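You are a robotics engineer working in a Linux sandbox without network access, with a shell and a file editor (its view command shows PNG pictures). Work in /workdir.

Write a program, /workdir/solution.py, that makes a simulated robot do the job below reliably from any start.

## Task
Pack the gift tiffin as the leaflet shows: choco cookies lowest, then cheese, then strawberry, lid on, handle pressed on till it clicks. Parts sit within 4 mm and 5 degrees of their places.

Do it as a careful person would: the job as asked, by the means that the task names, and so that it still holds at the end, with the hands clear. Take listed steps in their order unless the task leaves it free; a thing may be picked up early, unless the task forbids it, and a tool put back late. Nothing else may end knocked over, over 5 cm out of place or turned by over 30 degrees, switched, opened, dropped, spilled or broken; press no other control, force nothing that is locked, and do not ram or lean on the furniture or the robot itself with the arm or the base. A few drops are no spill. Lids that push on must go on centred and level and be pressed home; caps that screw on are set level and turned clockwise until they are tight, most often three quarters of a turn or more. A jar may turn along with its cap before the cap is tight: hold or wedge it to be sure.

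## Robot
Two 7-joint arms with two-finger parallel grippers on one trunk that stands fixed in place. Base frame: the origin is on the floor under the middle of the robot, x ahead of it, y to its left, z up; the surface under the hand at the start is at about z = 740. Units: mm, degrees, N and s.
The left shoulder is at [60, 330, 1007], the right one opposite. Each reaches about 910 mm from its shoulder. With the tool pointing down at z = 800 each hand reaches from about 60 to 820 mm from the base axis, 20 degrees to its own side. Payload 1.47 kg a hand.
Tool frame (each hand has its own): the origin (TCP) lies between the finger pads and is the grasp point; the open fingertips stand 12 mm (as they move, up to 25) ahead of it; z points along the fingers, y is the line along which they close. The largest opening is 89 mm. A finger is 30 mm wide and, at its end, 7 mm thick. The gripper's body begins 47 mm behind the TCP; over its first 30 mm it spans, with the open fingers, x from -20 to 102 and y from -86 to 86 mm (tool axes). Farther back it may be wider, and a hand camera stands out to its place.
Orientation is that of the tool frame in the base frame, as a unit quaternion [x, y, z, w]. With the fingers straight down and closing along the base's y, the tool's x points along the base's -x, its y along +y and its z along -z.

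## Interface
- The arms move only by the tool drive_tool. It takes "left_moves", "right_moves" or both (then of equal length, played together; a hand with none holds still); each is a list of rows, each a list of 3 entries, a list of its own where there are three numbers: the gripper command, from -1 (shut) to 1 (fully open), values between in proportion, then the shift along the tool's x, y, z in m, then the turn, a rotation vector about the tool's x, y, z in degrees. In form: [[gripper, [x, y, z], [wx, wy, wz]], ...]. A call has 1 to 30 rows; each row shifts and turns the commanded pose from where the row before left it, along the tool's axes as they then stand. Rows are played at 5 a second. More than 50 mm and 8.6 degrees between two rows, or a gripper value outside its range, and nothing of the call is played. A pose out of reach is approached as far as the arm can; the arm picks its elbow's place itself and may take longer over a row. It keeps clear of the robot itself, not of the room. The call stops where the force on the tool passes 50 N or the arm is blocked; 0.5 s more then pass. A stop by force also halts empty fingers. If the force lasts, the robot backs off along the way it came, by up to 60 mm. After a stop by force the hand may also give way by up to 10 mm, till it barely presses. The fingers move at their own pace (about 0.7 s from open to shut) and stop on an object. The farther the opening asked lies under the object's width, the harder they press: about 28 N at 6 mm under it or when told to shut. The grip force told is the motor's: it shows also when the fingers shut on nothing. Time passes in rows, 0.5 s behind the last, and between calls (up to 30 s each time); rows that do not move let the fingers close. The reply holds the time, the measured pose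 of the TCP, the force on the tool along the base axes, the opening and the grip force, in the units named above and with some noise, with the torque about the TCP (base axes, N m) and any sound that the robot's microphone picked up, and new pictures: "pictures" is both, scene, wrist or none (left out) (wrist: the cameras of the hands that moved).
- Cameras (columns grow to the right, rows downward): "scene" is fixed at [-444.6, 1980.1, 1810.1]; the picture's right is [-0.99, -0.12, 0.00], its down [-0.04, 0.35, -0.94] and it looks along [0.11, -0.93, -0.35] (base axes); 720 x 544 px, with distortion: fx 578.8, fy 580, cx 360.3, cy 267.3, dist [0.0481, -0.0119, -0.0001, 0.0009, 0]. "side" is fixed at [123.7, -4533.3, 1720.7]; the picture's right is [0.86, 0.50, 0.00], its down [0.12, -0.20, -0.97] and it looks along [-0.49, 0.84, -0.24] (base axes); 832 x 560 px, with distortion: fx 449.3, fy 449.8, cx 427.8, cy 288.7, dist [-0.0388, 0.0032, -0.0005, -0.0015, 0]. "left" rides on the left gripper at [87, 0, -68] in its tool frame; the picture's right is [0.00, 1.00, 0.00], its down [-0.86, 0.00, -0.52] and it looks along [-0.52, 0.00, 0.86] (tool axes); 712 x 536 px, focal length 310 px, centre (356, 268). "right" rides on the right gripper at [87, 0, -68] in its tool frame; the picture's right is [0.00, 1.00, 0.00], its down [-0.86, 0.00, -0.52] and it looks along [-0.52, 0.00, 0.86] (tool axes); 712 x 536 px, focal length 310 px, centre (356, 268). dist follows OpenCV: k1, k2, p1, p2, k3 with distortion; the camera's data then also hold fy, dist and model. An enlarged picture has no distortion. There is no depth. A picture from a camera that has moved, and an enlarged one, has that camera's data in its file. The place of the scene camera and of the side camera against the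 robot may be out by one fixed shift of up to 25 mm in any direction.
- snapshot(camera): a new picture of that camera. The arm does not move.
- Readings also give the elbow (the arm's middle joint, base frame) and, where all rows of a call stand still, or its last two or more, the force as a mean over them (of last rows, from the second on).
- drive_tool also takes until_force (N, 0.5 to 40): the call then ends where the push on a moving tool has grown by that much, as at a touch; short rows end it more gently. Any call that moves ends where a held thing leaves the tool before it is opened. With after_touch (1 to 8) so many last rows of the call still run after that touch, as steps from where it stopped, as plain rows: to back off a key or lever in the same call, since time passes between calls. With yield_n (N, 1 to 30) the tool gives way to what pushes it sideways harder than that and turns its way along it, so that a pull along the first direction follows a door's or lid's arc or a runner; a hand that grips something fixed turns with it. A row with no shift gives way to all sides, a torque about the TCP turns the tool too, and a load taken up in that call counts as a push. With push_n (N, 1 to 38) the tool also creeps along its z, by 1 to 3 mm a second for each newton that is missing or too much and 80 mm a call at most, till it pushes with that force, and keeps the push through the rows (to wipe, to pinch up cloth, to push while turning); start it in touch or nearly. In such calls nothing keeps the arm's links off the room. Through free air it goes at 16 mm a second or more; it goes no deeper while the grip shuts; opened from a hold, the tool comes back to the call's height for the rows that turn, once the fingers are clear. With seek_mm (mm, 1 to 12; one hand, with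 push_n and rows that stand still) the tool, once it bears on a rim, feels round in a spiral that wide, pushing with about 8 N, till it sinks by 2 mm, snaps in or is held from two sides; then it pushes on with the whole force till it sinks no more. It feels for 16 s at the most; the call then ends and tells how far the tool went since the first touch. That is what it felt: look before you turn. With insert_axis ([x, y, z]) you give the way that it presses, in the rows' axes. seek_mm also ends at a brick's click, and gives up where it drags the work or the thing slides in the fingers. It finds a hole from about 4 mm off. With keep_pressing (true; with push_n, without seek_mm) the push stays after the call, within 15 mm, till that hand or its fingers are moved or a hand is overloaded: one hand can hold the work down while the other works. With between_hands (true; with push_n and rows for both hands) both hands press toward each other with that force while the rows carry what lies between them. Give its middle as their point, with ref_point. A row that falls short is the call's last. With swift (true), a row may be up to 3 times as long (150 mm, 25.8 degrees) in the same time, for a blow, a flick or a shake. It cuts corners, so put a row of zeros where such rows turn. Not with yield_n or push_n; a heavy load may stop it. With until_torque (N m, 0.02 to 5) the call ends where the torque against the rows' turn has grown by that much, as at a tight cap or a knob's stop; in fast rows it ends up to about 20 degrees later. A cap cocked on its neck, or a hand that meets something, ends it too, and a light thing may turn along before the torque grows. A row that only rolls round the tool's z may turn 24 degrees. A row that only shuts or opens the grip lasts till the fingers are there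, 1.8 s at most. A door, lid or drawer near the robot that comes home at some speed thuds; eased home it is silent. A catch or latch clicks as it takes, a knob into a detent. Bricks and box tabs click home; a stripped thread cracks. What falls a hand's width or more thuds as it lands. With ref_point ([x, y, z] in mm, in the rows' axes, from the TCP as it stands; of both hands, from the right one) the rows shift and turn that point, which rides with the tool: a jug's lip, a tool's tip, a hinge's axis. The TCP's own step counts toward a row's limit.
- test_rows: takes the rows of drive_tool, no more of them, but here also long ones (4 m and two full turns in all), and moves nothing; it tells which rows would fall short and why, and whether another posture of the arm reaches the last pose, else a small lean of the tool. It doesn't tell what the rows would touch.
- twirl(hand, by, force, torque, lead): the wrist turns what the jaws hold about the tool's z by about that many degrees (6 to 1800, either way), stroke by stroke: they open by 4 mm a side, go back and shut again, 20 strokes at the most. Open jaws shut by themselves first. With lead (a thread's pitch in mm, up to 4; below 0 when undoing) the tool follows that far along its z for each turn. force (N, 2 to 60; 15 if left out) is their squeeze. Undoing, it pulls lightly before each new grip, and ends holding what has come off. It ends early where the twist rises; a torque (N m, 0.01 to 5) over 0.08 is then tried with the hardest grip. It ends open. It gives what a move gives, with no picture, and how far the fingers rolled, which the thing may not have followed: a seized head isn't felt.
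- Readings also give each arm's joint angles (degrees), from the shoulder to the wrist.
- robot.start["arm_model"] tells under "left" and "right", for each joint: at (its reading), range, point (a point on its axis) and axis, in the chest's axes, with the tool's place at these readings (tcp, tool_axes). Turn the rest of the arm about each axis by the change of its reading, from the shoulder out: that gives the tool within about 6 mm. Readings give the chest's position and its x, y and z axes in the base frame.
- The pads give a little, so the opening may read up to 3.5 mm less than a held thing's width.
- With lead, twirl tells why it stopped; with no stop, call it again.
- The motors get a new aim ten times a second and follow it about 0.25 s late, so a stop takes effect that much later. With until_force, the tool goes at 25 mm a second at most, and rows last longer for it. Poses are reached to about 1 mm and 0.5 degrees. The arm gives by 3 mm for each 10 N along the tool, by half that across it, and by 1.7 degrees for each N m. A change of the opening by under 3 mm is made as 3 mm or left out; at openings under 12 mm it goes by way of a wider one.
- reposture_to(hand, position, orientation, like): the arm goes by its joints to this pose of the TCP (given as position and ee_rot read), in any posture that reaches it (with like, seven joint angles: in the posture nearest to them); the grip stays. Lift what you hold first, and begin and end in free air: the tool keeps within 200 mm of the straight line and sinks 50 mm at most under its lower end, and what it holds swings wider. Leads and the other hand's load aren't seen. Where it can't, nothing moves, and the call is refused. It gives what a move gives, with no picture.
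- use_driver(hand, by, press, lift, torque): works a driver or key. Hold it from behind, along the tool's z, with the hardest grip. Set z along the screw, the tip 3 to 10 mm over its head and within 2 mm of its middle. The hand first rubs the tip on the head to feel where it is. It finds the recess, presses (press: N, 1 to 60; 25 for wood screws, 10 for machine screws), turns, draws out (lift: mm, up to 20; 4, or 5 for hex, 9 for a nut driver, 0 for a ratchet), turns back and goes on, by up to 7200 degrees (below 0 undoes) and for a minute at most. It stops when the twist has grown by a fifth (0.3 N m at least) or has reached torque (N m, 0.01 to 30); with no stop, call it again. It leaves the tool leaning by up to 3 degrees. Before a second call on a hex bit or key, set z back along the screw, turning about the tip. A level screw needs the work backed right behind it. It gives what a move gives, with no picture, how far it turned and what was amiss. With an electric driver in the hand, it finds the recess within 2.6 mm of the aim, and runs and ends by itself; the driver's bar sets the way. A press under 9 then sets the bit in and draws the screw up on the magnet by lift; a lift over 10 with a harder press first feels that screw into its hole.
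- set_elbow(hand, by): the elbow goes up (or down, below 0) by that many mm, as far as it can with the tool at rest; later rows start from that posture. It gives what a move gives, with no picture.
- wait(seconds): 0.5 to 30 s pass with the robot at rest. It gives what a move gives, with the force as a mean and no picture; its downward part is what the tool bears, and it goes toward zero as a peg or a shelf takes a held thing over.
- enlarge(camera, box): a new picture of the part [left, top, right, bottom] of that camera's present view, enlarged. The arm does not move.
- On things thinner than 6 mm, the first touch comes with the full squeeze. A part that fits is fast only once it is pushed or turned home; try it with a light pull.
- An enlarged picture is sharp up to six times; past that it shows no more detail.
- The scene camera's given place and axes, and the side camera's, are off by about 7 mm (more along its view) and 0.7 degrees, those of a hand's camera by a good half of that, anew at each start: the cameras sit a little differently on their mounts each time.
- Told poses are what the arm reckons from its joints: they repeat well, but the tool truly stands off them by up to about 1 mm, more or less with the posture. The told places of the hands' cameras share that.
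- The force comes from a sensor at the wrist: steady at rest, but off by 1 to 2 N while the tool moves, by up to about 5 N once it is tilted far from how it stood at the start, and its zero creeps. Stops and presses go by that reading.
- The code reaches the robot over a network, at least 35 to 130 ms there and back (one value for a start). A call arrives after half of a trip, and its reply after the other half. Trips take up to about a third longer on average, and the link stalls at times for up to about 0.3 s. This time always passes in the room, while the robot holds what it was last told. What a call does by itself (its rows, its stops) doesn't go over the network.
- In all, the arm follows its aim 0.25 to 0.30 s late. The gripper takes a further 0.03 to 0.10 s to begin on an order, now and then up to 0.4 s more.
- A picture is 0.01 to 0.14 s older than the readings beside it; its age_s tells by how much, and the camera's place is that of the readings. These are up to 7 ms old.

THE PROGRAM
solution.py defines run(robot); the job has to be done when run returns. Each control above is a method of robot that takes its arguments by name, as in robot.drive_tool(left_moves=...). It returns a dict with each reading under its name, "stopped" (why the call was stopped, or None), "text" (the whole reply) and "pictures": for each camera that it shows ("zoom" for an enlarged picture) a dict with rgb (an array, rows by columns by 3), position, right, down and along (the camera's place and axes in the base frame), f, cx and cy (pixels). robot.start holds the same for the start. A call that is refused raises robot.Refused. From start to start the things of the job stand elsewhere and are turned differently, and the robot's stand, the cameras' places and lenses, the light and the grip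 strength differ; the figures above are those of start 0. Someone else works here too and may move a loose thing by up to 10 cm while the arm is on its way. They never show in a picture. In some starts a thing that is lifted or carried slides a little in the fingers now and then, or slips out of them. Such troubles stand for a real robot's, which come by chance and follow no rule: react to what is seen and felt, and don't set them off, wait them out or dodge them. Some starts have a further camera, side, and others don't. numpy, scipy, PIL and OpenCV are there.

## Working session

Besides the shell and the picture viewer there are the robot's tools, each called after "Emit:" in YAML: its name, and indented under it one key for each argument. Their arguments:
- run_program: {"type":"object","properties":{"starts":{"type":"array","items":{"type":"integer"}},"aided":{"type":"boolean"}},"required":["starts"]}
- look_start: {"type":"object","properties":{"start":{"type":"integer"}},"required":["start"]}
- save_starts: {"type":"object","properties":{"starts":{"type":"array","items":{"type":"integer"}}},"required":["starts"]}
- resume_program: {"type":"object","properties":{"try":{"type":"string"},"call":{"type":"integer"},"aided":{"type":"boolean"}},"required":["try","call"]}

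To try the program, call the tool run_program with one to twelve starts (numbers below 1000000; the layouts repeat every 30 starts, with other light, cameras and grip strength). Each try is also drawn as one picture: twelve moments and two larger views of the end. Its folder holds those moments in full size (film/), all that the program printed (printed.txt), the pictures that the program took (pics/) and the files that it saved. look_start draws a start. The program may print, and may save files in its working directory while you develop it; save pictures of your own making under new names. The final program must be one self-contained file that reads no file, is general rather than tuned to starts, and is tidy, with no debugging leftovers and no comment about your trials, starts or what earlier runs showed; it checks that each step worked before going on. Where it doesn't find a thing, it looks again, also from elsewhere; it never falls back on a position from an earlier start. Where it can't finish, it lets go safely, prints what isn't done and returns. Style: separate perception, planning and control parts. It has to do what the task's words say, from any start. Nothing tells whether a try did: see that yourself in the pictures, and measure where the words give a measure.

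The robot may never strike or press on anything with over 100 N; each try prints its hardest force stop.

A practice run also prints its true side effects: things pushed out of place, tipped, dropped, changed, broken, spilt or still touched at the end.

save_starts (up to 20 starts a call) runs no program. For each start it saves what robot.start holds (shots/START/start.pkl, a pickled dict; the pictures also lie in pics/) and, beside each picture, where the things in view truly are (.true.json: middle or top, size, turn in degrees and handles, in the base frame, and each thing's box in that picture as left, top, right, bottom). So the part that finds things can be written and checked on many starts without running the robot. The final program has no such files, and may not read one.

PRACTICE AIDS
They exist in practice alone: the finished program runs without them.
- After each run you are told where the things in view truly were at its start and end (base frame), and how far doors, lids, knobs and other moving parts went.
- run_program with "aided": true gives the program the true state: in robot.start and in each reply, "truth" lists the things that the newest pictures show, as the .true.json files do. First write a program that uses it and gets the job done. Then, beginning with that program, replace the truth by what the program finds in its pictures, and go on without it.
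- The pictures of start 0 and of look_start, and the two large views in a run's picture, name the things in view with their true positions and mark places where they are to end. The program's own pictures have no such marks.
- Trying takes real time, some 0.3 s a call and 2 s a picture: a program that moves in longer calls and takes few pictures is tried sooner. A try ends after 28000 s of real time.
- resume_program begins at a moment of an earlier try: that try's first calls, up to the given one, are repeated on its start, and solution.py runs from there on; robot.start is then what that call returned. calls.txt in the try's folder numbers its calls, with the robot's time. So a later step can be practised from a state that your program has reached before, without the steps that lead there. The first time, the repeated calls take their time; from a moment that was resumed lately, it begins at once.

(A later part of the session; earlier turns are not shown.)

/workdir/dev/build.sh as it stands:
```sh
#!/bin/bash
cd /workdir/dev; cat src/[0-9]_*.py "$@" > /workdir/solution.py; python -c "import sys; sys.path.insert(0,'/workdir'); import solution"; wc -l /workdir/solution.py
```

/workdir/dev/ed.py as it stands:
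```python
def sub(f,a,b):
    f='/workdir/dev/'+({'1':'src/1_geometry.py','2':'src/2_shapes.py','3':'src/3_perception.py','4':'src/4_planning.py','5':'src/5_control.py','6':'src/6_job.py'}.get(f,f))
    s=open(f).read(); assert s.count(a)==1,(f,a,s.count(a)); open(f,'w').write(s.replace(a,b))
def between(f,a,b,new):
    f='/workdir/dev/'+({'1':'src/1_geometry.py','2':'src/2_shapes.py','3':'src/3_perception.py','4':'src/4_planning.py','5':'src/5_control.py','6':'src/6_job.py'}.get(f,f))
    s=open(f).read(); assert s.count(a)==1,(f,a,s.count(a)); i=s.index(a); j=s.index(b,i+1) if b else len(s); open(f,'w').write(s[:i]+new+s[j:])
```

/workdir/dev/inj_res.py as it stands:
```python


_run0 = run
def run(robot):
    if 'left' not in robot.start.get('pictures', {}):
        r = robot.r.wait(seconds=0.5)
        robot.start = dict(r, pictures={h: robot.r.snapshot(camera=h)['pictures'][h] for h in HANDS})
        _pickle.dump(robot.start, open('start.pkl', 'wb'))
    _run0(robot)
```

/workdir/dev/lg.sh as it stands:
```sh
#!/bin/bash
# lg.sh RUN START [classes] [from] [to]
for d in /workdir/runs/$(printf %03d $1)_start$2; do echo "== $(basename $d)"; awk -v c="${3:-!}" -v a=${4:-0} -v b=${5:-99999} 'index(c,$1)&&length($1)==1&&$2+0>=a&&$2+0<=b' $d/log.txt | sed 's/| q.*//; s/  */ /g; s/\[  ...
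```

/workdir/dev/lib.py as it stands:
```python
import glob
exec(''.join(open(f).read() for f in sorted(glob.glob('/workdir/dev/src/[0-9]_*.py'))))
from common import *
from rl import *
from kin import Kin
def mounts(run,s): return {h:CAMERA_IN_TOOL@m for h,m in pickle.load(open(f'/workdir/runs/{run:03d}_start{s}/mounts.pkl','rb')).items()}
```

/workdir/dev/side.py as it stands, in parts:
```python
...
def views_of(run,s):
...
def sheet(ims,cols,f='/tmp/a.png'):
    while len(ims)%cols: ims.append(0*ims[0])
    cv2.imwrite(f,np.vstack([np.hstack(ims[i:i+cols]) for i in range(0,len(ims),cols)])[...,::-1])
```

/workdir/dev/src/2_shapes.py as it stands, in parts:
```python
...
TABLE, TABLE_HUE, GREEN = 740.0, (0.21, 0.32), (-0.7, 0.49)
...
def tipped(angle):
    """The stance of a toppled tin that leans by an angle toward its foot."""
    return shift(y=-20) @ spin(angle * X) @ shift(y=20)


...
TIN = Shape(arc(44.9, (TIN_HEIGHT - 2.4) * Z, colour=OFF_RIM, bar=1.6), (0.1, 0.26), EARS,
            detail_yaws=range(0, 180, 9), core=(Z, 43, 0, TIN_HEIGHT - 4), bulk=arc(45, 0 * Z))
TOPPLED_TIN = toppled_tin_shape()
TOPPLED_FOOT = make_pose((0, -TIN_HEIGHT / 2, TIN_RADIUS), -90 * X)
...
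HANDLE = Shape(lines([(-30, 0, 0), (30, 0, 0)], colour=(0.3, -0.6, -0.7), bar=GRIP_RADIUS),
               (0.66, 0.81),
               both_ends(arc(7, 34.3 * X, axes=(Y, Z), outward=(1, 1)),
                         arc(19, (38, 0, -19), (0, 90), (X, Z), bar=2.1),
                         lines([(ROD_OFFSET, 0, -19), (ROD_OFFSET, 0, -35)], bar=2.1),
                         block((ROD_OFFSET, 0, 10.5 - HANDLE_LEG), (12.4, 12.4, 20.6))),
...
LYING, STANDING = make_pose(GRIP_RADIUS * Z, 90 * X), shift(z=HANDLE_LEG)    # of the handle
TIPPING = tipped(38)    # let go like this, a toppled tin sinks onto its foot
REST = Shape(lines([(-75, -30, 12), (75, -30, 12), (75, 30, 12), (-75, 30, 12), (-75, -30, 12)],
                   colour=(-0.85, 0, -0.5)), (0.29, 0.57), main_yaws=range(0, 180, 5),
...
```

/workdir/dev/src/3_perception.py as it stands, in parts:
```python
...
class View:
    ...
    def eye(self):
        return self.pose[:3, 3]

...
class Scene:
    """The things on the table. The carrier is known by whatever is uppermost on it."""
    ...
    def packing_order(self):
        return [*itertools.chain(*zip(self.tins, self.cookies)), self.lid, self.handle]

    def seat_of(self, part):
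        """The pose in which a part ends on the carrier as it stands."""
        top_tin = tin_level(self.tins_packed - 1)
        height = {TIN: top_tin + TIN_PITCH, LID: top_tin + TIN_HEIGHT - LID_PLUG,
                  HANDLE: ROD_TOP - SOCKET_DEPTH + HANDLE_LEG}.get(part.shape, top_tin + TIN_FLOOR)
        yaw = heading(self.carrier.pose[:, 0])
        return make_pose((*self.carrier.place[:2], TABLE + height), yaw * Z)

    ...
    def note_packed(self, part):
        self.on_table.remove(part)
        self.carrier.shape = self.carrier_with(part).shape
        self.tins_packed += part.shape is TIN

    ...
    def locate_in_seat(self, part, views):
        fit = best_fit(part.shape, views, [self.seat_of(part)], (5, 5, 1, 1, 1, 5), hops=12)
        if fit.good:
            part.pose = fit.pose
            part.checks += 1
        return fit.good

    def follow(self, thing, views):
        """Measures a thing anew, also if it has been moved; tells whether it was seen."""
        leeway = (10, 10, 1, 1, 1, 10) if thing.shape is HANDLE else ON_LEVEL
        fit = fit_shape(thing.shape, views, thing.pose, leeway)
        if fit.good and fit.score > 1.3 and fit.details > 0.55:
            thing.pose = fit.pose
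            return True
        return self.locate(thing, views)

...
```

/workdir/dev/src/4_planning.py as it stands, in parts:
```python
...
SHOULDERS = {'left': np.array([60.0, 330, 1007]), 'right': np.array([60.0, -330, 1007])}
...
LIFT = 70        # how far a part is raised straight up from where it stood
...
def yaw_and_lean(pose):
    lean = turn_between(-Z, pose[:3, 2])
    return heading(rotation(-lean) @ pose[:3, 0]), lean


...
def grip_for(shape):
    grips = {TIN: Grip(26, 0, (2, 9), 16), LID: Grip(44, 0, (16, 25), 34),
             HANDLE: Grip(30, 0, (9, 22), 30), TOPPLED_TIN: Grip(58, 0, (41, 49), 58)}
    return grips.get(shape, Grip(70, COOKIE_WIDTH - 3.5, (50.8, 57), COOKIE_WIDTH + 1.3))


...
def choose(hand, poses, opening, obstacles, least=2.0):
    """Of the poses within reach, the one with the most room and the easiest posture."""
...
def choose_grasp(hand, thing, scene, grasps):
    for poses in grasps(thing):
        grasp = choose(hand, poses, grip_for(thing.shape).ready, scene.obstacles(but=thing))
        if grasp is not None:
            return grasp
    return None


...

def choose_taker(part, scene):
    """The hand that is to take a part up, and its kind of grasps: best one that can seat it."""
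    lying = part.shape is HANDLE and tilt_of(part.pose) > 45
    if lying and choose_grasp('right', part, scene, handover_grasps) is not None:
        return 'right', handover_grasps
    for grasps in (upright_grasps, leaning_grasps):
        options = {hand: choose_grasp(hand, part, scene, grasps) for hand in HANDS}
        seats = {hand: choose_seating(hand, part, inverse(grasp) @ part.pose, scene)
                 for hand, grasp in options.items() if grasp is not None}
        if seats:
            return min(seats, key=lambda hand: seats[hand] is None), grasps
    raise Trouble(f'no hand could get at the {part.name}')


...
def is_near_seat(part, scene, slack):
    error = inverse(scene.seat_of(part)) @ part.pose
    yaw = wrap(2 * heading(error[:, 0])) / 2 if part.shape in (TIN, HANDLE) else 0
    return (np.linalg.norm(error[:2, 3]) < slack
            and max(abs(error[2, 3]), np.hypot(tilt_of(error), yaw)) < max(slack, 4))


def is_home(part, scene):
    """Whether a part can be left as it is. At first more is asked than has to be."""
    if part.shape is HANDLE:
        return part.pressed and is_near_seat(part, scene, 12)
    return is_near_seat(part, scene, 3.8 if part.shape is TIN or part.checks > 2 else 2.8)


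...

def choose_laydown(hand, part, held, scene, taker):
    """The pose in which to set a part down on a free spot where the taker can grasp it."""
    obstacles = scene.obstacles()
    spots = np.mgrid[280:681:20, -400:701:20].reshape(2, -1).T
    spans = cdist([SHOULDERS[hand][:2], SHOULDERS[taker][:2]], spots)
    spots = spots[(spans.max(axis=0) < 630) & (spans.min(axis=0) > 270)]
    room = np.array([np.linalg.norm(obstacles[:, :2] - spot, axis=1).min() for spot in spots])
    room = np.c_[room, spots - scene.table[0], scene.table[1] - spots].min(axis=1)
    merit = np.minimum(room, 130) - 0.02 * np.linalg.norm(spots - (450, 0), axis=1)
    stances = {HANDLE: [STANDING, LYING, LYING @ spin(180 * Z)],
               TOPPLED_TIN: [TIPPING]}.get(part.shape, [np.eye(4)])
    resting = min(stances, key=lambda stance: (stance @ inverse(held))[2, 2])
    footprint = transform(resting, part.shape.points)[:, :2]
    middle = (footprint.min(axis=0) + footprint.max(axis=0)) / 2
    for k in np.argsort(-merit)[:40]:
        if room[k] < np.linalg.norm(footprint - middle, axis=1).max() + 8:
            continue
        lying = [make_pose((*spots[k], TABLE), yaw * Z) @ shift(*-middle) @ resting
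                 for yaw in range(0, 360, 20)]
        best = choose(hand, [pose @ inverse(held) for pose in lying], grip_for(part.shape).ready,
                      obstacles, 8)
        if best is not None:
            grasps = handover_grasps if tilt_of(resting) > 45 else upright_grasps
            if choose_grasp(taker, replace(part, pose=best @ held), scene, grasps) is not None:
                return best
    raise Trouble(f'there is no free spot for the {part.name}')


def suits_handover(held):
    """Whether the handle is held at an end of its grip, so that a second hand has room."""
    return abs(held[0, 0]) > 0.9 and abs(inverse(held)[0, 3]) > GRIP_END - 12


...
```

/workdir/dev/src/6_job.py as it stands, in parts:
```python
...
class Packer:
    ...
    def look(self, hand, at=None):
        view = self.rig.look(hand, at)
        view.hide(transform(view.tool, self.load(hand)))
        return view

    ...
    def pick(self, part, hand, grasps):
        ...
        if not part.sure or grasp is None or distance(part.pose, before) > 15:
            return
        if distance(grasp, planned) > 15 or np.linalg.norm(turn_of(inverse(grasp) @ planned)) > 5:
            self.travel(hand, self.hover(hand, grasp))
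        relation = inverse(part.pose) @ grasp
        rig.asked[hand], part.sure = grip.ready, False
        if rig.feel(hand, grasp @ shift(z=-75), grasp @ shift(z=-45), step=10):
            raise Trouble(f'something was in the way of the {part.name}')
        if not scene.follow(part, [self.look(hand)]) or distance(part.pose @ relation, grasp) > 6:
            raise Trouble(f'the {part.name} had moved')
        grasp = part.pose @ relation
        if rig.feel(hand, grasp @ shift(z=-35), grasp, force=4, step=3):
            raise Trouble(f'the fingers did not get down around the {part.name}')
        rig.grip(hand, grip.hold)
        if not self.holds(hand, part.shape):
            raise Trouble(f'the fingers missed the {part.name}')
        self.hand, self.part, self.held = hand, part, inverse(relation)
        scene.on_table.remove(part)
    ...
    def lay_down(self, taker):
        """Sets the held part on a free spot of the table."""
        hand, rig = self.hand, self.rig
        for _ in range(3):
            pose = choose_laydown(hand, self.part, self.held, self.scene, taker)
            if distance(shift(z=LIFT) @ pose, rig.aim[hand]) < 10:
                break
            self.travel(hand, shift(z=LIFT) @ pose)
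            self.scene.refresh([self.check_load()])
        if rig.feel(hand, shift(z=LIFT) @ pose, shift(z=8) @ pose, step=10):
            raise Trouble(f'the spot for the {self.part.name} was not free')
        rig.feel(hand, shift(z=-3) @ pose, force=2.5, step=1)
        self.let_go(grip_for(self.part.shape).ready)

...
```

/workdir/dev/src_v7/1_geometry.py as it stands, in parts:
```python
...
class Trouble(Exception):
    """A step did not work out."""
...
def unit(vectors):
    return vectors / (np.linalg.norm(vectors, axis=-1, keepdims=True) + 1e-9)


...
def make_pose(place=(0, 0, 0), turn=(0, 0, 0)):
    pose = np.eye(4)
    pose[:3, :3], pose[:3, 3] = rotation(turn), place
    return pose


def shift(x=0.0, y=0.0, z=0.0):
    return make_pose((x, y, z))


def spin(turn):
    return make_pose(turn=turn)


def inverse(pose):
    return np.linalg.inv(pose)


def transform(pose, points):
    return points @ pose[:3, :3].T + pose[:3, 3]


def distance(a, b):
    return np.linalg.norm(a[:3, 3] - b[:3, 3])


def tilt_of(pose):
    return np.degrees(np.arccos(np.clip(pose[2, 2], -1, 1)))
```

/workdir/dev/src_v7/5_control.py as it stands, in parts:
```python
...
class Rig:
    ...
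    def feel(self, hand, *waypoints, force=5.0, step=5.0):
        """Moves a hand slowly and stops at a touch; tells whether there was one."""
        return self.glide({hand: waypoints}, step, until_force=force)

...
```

```bash
cd /workdir/dev; python - <<'E'
from ed import *
sub('2',"TIPPING = tipped(38)    # let go like this, a toppled tin sinks onto its foot\n","")
sub('3',"""        if fit.good:
            part.pose = fit.pose
            part.checks += 1
        return fit.good
""","""        seen = fit.good and (fit.pose - self.seat_of(part))[2, 3] > -10    # else it's one below
        if seen:
            part.pose = fit.pose
            part.checks += 1
        return seen
""")
sub('3',"""        if fit.good and fit.score > 1.3 and fit.details > 0.55:
""","""        if fit.good and (fit.score > 1.3 and fit.details > 0.55 or thing.shape is TOPPLED_TIN):
""")
sub('4','''    return is_near_seat(part, scene, 3.8 if part.shape is TIN or part.checks > 2 else 2.8)
''','''    if part.checks > 2:
        return is_near_seat(part, scene, 3.8)
    if part.shape is TIN:
        return is_near_seat(part, scene, 3.8) and tilt_of(part.pose) < 2
    return is_near_seat(part, scene, 2.8)
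''')
between('4','def choose_laydown(','def suits_handover(','''def resting_stance(part, held):
    """How a held part is set down: as near to upright as the hand can lean; it sinks the rest."""
    stances = {HANDLE: [STANDING, LYING, LYING @ spin(180 * Z)],
               TOPPLED_TIN: [inverse(TOPPLED_FOOT)]}.get(part.shape, [np.eye(4)])
    stance = min(stances, key=lambda pose: (pose @ inverse(held))[2, 2])
    lean = yaw_and_lean(stance @ inverse(held))[1]
    if np.linalg.norm(lean) < 38:
        return stance
    stance = spin(38 * unit(lean) - lean) @ stance
    return shift(z=-transform(stance, part.shape.points)[:, 2].min()) @ stance


def laydowns(hand, part, held, scene, taker):
    """Poses in which to set a part down on free spots within the taker's reach, the best first."""
    obstacles, stance = scene.obstacles(), resting_stance(part, held)
    spots = np.mgrid[280:681:20, -400:701:20].reshape(2, -1).T
    spans = cdist([SHOULDERS[hand][:2], SHOULDERS[taker][:2]], spots)
    spots = spots[(spans.max(axis=0) < 630) & (spans.min(axis=0) > 270)]
    room = np.array([np.linalg.norm(obstacles[:, :2] - spot, axis=1).min() for spot in spots])
    room = np.c_[room, spots - scene.table[0], scene.table[1] - spots].min(axis=1)
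    merit = np.minimum(room, 130) - 0.02 * np.linalg.norm(spots - (450, 0), axis=1)
    footprint = transform(stance, part.shape.points)[:, :2]
    middle = (footprint.min(axis=0) + footprint.max(axis=0)) / 2
    for k in np.argsort(-merit)[:60]:
        if room[k] > np.linalg.norm(footprint - middle, axis=1).max() + 8:
            poses = [make_pose((*spots[k], TABLE), yaw * Z) @ shift(*-middle) @ stance
                     @ inverse(held) for yaw in range(0, 360, 20)]
            pose = choose(hand, poses, grip_for(part.shape).ready, obstacles, 8)
            if pose is not None:
                yield pose


def choose_laydown(hand, part, held, scene, taker):
    """The pose in which to set a part down, if possible so that the taker can grasp it."""
    makeshifts = []
    for pose in laydowns(hand, part, held, scene, taker):
        laid = replace(part, pose=pose @ held)
        grasps = handover_grasps if is_lying_handle(laid) else upright_grasps
        if choose_grasp(taker, laid, scene, grasps) is not None:
            return pose
        makeshifts.append(pose)
    if not makeshifts:
        raise Trouble(f'there is no free spot for the {part.name}')
    return makeshifts[0]


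''')
sub('4','''    lying = part.shape is HANDLE and tilt_of(part.pose) > 45
    if lying and choose_grasp('right', part, scene, handover_grasps) is not None:
''','''    if is_lying_handle(part) and choose_grasp('right', part, scene, handover_grasps) is not None:
''')
sub('4','''def choose_taker(''','''def is_lying_handle(part):
    return part.shape is HANDLE and tilt_of(part.pose) > 45


def choose_taker(''')
sub('6','''        if not scene.follow(part, [self.look(hand)]) or distance(part.pose @ relation, grasp) > 6:
''','''        in_place = part.shape is TOPPLED_TIN or scene.follow(part, [self.look(hand)])
        if not in_place or distance(part.pose @ relation, grasp) > 6:
''')
sub('6','''        if rig.feel(hand, shift(z=LIFT) @ pose, shift(z=8) @ pose, step=10):
            raise Trouble(f'the spot for the {self.part.name} was not free')
        rig.feel(hand, shift(z=-3) @ pose, force=2.5, step=1)
''','''        if rig.feel(hand, shift(z=LIFT) @ pose, shift(z=12) @ pose, step=10):
            raise Trouble(f'the spot for the {self.part.name} was not free')
        rig.feel(hand, shift(z=-20) @ pose, force=2.5, step=1)
''')
E
awk 'length>100' src/*.py; grep -h -A12 'lay_down' /workdir/runs/0{2[2-8],3[2-9]}_start*/log.txt | grep -E 'drive . n(13|14) ' | sed 's/| q.*//; s/  */ /g' | cut -c1-130 | head -20
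```

```text
+ 225 t466 drive r n13 [ 571.3 -213.1 770. ] e [ 0.3 -0.7 1.7] 0.4 F [0.1 0. 0.2] w 13.3 27.6 TOUCH 
+ 193 t396 drive r n13 [418.8 179.4 782.9] e [-0.5 0.2 3. ] 0.2 F [0.1 0.6 0.6] w 20.8 27.7 TOUCH 
+ 36 t89 drive l n13 [396.2 142.7 786. ] e [-0. -0.5 3.4] 0.2 F [0.3 0. 0.4] w 6.8 27.8 TOUCH 
. 40 t98 drive l n13 [ 387.2 130.3 1047.2] e [ 0.8 0.2 -0. ] 0.2 F [-0.5 0.2 0.2] w 26.0 0.1 
+ 81 t194 drive l n13 [412.8 184.5 772.6] e [ 0.8 -0.1 2.8] 0.3 F [-0.8 0.2 0.4] w 53.6 9.0 TOUCH 
+ 139 t311 drive l n13 [409.8 146.6 787.6] e [ 0.4 -0.3 8.9] 0.3 F [ 0.1 -0.1 0.2] w 6.8 27.5 TOUCH 
. 143 t319 drive l n13 [ 407.2 129.7 1047.3] e [0.6 0.4 0.1] 0.2 F [-0.8 0. 0.4] w 26.0 0.1 
+ 183 t409 drive l n13 [433.2 183.2 772.6] e [1. 0.4 3. ] 0.4 F [-1. 0.3 0.8] w 53.6 8.9 TOUCH 
+ 228 t503 drive l n13 [449.3 223. 786.9] e [-0.5 -0.5 3.9] 0.1 F [-0.3 0. 0.1] w 6.5 27.7 TOUCH 
. 232 t511 drive l n14 [ 405.3 129. 1047.5] e [-0.1 -0.3 0.3] 0.2 F [-0.9 0.2 -0.1] w 26.0 0.1 
+ 272 t598 drive l n13 [447.6 184.4 772.2] e [-0. 0. 3.8] 0.2 F [-0.6 0.3 0. ] w 52.7 6.9 TOUCH 
+ 33 t84 drive l n13 [577.8 678.6 784.4] e [0.1 0.8 3.5] 0.2 F [0.1 0. 0.4] w 5.9 26.8 TOUCH 
+ 95 t236 drive l n13 [613. 643.4 776.1] e [-0.5 1. 1.6] 0.1 F [ 0. -0.2 0.7] w 52.5 6.6 TOUCH 
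+ 142 t335 drive l n13 [384.2 422.5 785.9] e [0.7 0. 4.6] 0.4 F [-0.1 -0.1 0.6] w 5.9 28.1 TOUCH 
+ 187 t437 drive l n13 [364.8 462.1 771.7] e [0.1 0.4 3.1] 0.4 F [ 0. -0.2 0.5] w 52.8 7.0 TOUCH 
. 262 t594 drive l n13 [366.4 462.6 843. ] e [1. 0.6 1.6] 0.5 F [ 0.2 -0.3 -0.4] w 53.5 8.5 
+ 265 t601 drive l n13 [365.5 462.2 772. ] e [-0.1 0.1 3.3] 0.3 F [-0.1 -0.1 0.1] w 53.5 8.9 TOUCH 
+ 33 t91 drive l n13 [450.8 461.7 785.7] e [ 0.7 -0.8 4.4] 0.3 F [0.4 0.3 0.7] w 6.0 27.7 TOUCH 
+ 77 t198 drive l n13 [465.3 420.6 772.5] e [-0. -0.4 3.4] 0.1 F [0.6 0.3 0.1] w 54.0 10.7 TOUCH 
+ 135 t324 drive l n13 [451.9 463. 785.1] e [ 0.5 -0. 3.5] 0.1 F [-0.1 0.2 0.8] w 6.0 27.2 TOUCH 
```

```bash
cd /workdir/dev; sed -i 's/rig.feel(hand, shift(z=-20) @ pose, force=2.5, step=1)/rig.feel(hand, shift(z=-12) @ pose, force=2.5, step=1)/' src/6_job.py; ./build.sh inj5.py rec.py; python -m pyflakes /workdir/solution.py 2>&1 | head -5
```

```text
2052 /workdir/solution.py
python3.13: No module named pyflakes
```

Emit:
run_program:
  starts: [24]
  aided: true

```text
start 24: the program ran to its end; ended at 593 s after 199 calls; force stops 0; side effects: none; picture: runs/041_start24/film.png
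truly, at the start (base frame, mm): tiffin carrier frame middle [499.0, 57.0, 820.0], turned 164.0 degrees; enamel tin middle [480.0, 313.0, 762.0], turned 160.0 degrees; choco cookie stack middle [441.0, -334.0, 754.0], turned 18.0 degrees; enamel tin middle [415.0, 537.0, 762.0], turned -106.0 degrees; cheese cookie stack middle [367.0, 23.0, 754.0], turned -109.0 degrees; enamel tin middle [613.0, 623.0, 762.0], turned -131.0 degrees; strawberry cookie stack middle [512.0, -177.0, 754.0], turned -159.0 degrees; enamel lid middle [664.0, 106.0, 756.0], turned -88.0 degrees; carrying handle middle [700.0, -108.0, 754.0], turned 172.0 degrees; handle rest middle [633.0, -208.0, 752.0], turned -107.0 degrees; tiffin leaflet middle [854.0, 162.0, 873.0], turned -91.0 degrees
truly, at the end (base frame, mm): 
Trying again with the tin: stopped in row 5 (left hand): the held thing left the tool; the commanded pose is now the measured one
Trying again with the tin: x
Not packed: tin, strawberry cookies, lid, handle. Reason: lost
cpu 200
```

```bash
cd /workdir/dev; grep -h FORCED /workdir/runs/041_start24/log.txt | cut -c1-130; ./lg.sh 41 24 '!>+' 150 175 | grep -v 'repos' | cut -c1-150 | head -20
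```

```text
! FORCED tin 2 [  5.9 -33.7] [('g han', [700.0, -108.0, 754.0], 102)]
== 041_start24
+ 151 fit follow enamel tin 0.93 0.81 vis 1.00 hue 0.00 moved [-0.9 -1.2 0.] ERR [-0.5 -1.4 0.5] yaw -0.3 tilt 0.0/0
+ 153 fit follow enamel tin 0.85 0.83 vis 0.87 hue 0.01 moved [0.5 -0.5 0.] ERR [-0. -1.9 0.5] yaw -0.6 tilt 0.0/0
+ 157 held enamel tin 0.89 0.88 vis 0.64 hue 0.02 slid [0.5 0. -0.1] [0. 0. 0.6] ERR [0.3 -1. 1.5] yaw -0.4 tilt 0.6/0
> 157 seat
+ 160 t384 wait l n0 [516.3 132.2 966.6] e [0.5 0.2 0.5] 0.1 F [-0.5 -0.1 0.4] w 15.9 0.1 
! 162 TROUBLE x
> 162 recover tin
+ 163 t386 wait l n0 [516.3 132.2 966.6] e [0.5 0.2 0.5] 0.1 F [-0.5 0.1 0.4] w 15.9 0.2 
! 164 hunt tin
+ 168 best fit_toppled enamel tin 0.46 0.21 vis 1.00 hue 0.01 moved [-28.9 6.2 6.6] tilt 32.1 ERR [15.5 154.1 23.1] yaw 0.0 tilt 32.1/0
+ 168 best fit_toppled enamel tin 0.36 0.22 vis 1.00 hue 0.95 moved [-6.5 -4.3 7.4] tilt 71.5 ERR [156.8 44.9 6.5] yaw 0.0 tilt 71.5/0
+ 168 best fit_toppled enamel tin 0.35 0.19 vis 1.00 hue 0.09 moved [46.8 -4.6 15.5] tilt 47.3 ERR [147.8 47.8 24.2] yaw 0.0 tilt 47.3/0
+ 168 best fit_toppled enamel tin 0.46 0.32 vis 0.62 hue 0.61 moved [-4.3 -27.5 6.5] tilt 65.2 ERR [16.3 159.8 10.2] yaw 0.0 tilt 65.2/0
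+ 168 best fit_toppled enamel tin 0.29 0.12 vis 1.00 hue 0.07 moved [-1.5 3.5 -2.2] tilt 27.8 ERR [138.7 56. 23.] yaw 0.0 tilt 27.8/0
+ 168 best fit_toppled enamel tin 0.30 0.13 vis 1.00 hue 0.06 moved [-4.7 -1.4 -2.3] tilt 24.7 ERR [138.1 37.4 24.] yaw 0.0 tilt 24.7/0
! 168 locate tin False locate_lost
+ 168 best fit_details enamel tin 0.92 0.85 vis 1.00 hue 0.01 moved [-0.4 -0.9 -0.2] tilt 0.8 ERR [0.3 -0.6 0.8] yaw -0.2 tilt 0.8/0
+ 168 best fit_details enamel tin 0.49 0.50 vis 0.85 hue 0.66 moved [13.6 -2.5 -8.6] tilt 14.5 ERR [19.8 159.3 -13.] yaw 35.9 tilt 14.5/0
+ 168 best fit_details enamel tin 0.54 0.79 vis 0.60 hue 0.28 moved [-7. 15.2 1.8] tilt 50.0 ERR [-249.9 105.8 2.1] yaw 12.1 tilt 50.0/0
```

```bash
cd /workdir/dev; python - <<'E'
from side import *
V=views_of(41,24); ks=[k for k in V if k>160]
for k in ks[:14]:
    print(k,[(t['centre'],t['tilt']) for t in V[k].truth if 'tin' in t['name'] and abs(t['centre'][0]-498)+abs(t['centre'][1]-55)>15],end=' ')
sheet([cv2.resize(V[k].rgb,(534,402)) for k in ks[:6]],3)
E
```

```text
161 [] 162 [] 166 [] 168 [] 170 [] 172 [] 175 [] 177 [] 180 [] 182 [] 184 [] 186 [] 189 [] 191 [] 
```

View /tmp/a.png

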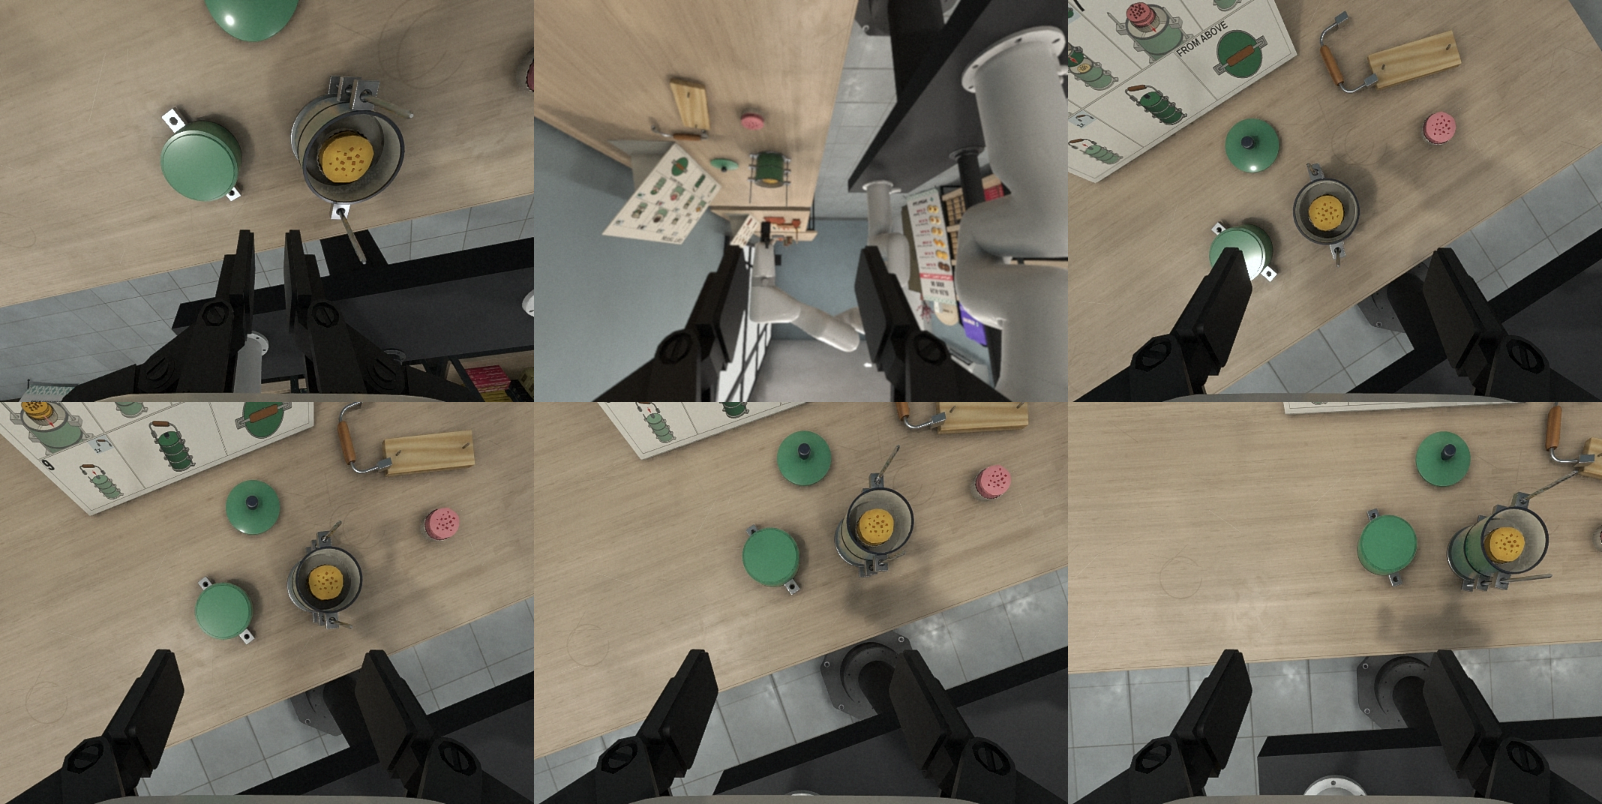

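```bash
cd /workdir/dev; cat > inj6.py <<'E'


_si = Scene.__init__
def _init2(self):
    _si(self)
    for part in self.packing_order()[:4]: self.note_packed(part)
    self.tins, self.cookies = self.tins[2:], self.cookies[2:]
    self.packing_order = lambda: [self.tins[0]]
Scene.__init__ = _init2
E
./build.sh inj6.py rec.py inj_res.py; grep -n -A2 FORCED /workdir/runs/040_start{14,24}/log.txt | grep TROUBLE
```

```text
2042 /workdir/solution.py
/workdir/runs/040_start14/log.txt-157-! 138 TROUBLE x
/workdir/runs/040_start24/log.txt-159-! 139 TROUBLE x
```

Emit:
resume_program:
  try: "040_start14"
  call: 151
  aided: true

```text
start 14: the program crashed; ended at 325 s after 0 calls; force stops 0; side effects: none; picture: runs/042_start14/film.png
truly, at the start (base frame, mm): tiffin carrier frame middle [397.0, 119.0, 820.0], turned 86.0 degrees; enamel tin middle [336.0, 282.0, 762.0], turned 85.0 degrees; choco cookie stack middle [292.0, 116.0, 754.0], turned 85.0 degrees; enamel tin middle [513.0, 306.0, 762.0], turned -117.0 degrees; cheese cookie stack middle [258.0, -65.0, 754.0], turned 10.0 degrees; enamel tin middle [418.0, 558.0, 762.0], turned 27.0 degrees; strawberry cookie stack middle [539.0, 63.0, 754.0], turned 11.0 degrees; enamel lid middle [420.0, -40.0, 756.0], turned 90.0 degrees; carrying handle middle [324.0, -302.0, 748.0], turned -174.0 degrees; handle rest middle [470.0, -200.0, 752.0], turned -90.0 degrees; tiffin leaflet middle [718.0, 65.0, 873.0], turned -94.0 degrees
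truly, at the end (base frame, mm): tiffin carrier frame middle [397.0, 119.0, 820.0], turned 86.0 degrees; enamel tin middle [398.0, 119.0, 767.0], turned 86.0 degrees; choco cookie stack middle [397.0, 120.0, 766.0], turned 14.0 degrees; enamel tin middle [396.0, 119.0, 809.0], turned 86.0 degrees; cheese cookie stack middle [396.0, 120.0, 808.0], turned 12.0 degrees; enamel tin middle [466.0, 62.0, 786.0], turned -159.0 degrees; strawberry cookie stack middle [539.0, 63.0, 754.0], turned 11.0 degrees; enamel lid middle [420.0, -40.0, 756.0], turned 90.0 degrees; carrying handle middle [324.0, -302.0, 748.0], turned -174.0 degrees; tiffin leaflet middle [718.0, 65.0, 873.0], turned -94.0 degrees
KeyError: 'right'
Traceback (most recent call last):
  File "solution.py", line 2042, in run
    _run0(robot)
    ~~~~~^^^^^^^
  File "solution.py", line 2032, in run
    _pickle.dump({h: inverse(CAMERA_IN_TOOL) @ m.mount for h, m in _Rec.rig.cameras.items()}, open('mounts.pkl', 'wb'))
                                                                   ^^^^^^^^^^^^^^^^
AttributeError: 'NoneType' object has no attribute 'cameras'
```

Emit:
resume_program:
  try: "040_start24"
  call: 159
  aided: true

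```text
start 24: the program crashed; ended at 366 s after 0 calls; force stops 0; side effects: none; picture: runs/043_start24/film.png
truly, at the start (base frame, mm): tiffin carrier frame middle [499.0, 57.0, 820.0], turned 164.0 degrees; enamel tin middle [480.0, 313.0, 762.0], turned 160.0 degrees; choco cookie stack middle [441.0, -334.0, 754.0], turned 18.0 degrees; enamel tin middle [415.0, 537.0, 762.0], turned -106.0 degrees; cheese cookie stack middle [367.0, 23.0, 754.0], turned -109.0 degrees; enamel tin middle [613.0, 623.0, 762.0], turned -131.0 degrees; strawberry cookie stack middle [512.0, -177.0, 754.0], turned -159.0 degrees; enamel lid middle [664.0, 106.0, 756.0], turned -88.0 degrees; carrying handle middle [700.0, -108.0, 754.0], turned 172.0 degrees; handle rest middle [633.0, -208.0, 752.0], turned -107.0 degrees; tiffin leaflet middle [854.0, 162.0, 873.0], turned -91.0 degrees
truly, at the end (base frame, mm): tiffin carrier frame middle [499.0, 57.0, 820.0], turned 164.0 degrees; enamel tin middle [499.0, 56.0, 767.0], turned 164.0 degrees; choco cookie stack middle [500.0, 56.0, 766.0], turned 29.0 degrees; enamel tin middle [499.0, 55.0, 809.0], turned 164.0 degrees; cheese cookie stack middle [498.0, 56.0, 808.0], turned -41.0 degrees; enamel tin middle [502.0, 137.0, 790.0], turned 166.0 degrees; strawberry cookie stack middle [512.0, -177.0, 754.0], turned -159.0 degrees; enamel lid middle [664.0, 106.0, 756.0], turned -88.0 degrees; carrying handle middle [700.0, -108.0, 754.0], turned 172.0 degrees; tiffin leaflet middle [854.0, 162.0, 873.0], turned -91.0 degrees
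Traceback (most recent call last):
  File "solution.py", line 2039, in run
    r = robot.r.wait(seconds=0.5)
        ^^^^^^^^^^^^
AttributeError: 'function' object has no attribute 'wait'
```

```bash
cd /workdir/dev; sed -i "s/if 'left' not in robot.start.get('pictures', {}):/if not {'left', 'right'} <= set(robot.start.get('pictures', {})):/" inj_res.py; ./build.sh inj6.py inj_res.py rec.py
```

```text
2042 /workdir/solution.py
```

Emit:
resume_program:
  try: "040_start14"
  call: 151
  aided: true

```text
start 14: the program ran to its end; ended at 545 s after 88 calls; force stops 0; side effects: none; picture: runs/044_start14/film.png
truly, at the start (base frame, mm): tiffin carrier frame middle [397.0, 119.0, 820.0], turned 86.0 degrees; enamel tin middle [336.0, 282.0, 762.0], turned 85.0 degrees; choco cookie stack middle [292.0, 116.0, 754.0], turned 85.0 degrees; enamel tin middle [513.0, 306.0, 762.0], turned -117.0 degrees; cheese cookie stack middle [258.0, -65.0, 754.0], turned 10.0 degrees; enamel tin middle [418.0, 558.0, 762.0], turned 27.0 degrees; strawberry cookie stack middle [539.0, 63.0, 754.0], turned 11.0 degrees; enamel lid middle [420.0, -40.0, 756.0], turned 90.0 degrees; carrying handle middle [324.0, -302.0, 748.0], turned -174.0 degrees; handle rest middle [470.0, -200.0, 752.0], turned -90.0 degrees; tiffin leaflet middle [718.0, 65.0, 873.0], turned -94.0 degrees
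truly, at the end (base frame, mm): tiffin carrier frame middle [397.0, 119.0, 820.0], turned 86.0 degrees; enamel tin middle [398.0, 119.0, 767.0], turned 86.0 degrees; enamel tin middle [396.0, 119.0, 809.0], turned 86.0 degrees; cheese cookie stack middle [397.0, 120.0, 808.0], turned 12.0 degrees; enamel tin middle [398.0, 120.0, 851.0], turned 86.0 degrees; strawberry cookie stack middle [539.0, 63.0, 754.0], turned 11.0 degrees; enamel lid middle [420.0, -40.0, 756.0], turned 90.0 degrees; carrying handle middle [324.0, -302.0, 748.0], turned -174.0 degrees
The tiffin is packed and its handle has clicked.
cpu 66
```

Emit:
resume_program:
  try: "040_start24"
  call: 159
  aided: true

```text
start 24: the program ran to its end; ended at 552 s after 74 calls; force stops 0; side effects: none; picture: runs/045_start24/film.png
truly, at the start (base frame, mm): tiffin carrier frame middle [499.0, 57.0, 820.0], turned 164.0 degrees; enamel tin middle [480.0, 313.0, 762.0], turned 160.0 degrees; choco cookie stack middle [441.0, -334.0, 754.0], turned 18.0 degrees; enamel tin middle [415.0, 537.0, 762.0], turned -106.0 degrees; cheese cookie stack middle [367.0, 23.0, 754.0], turned -109.0 degrees; enamel tin middle [613.0, 623.0, 762.0], turned -131.0 degrees; strawberry cookie stack middle [512.0, -177.0, 754.0], turned -159.0 degrees; enamel lid middle [664.0, 106.0, 756.0], turned -88.0 degrees; carrying handle middle [700.0, -108.0, 754.0], turned 172.0 degrees; handle rest middle [633.0, -208.0, 752.0], turned -107.0 degrees; tiffin leaflet middle [854.0, 162.0, 873.0], turned -91.0 degrees
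truly, at the end (base frame, mm): tiffin carrier frame middle [497.0, 52.0, 820.0], turned 166.0 degrees; enamel tin middle [497.0, 52.0, 767.0], turned 167.0 degrees; enamel tin middle [497.0, 51.0, 809.0], turned 166.0 degrees; cheese cookie stack middle [496.0, 52.0, 808.0], turned -39.0 degrees; enamel tin middle [497.0, 52.0, 851.0], turned 166.0 degrees; strawberry cookie stack middle [512.0, -177.0, 754.0], turned -159.0 degrees; enamel lid middle [664.0, 106.0, 756.0], turned -88.0 degrees; carrying handle middle [700.0, -108.0, 754.0], turned 172.0 degrees
Trying again with the tin: stopped in row 16 (left hand): the held thing left the tool; the commanded pose is now the measured one
The tiffin is packed and its handle has clicked.
cpu 51
```

```bash
cd /workdir/dev; rm -rf src_v8; cp -r src src_v8; ./build.sh rec.py
```

```text
2024 /workdir/solution.py
```

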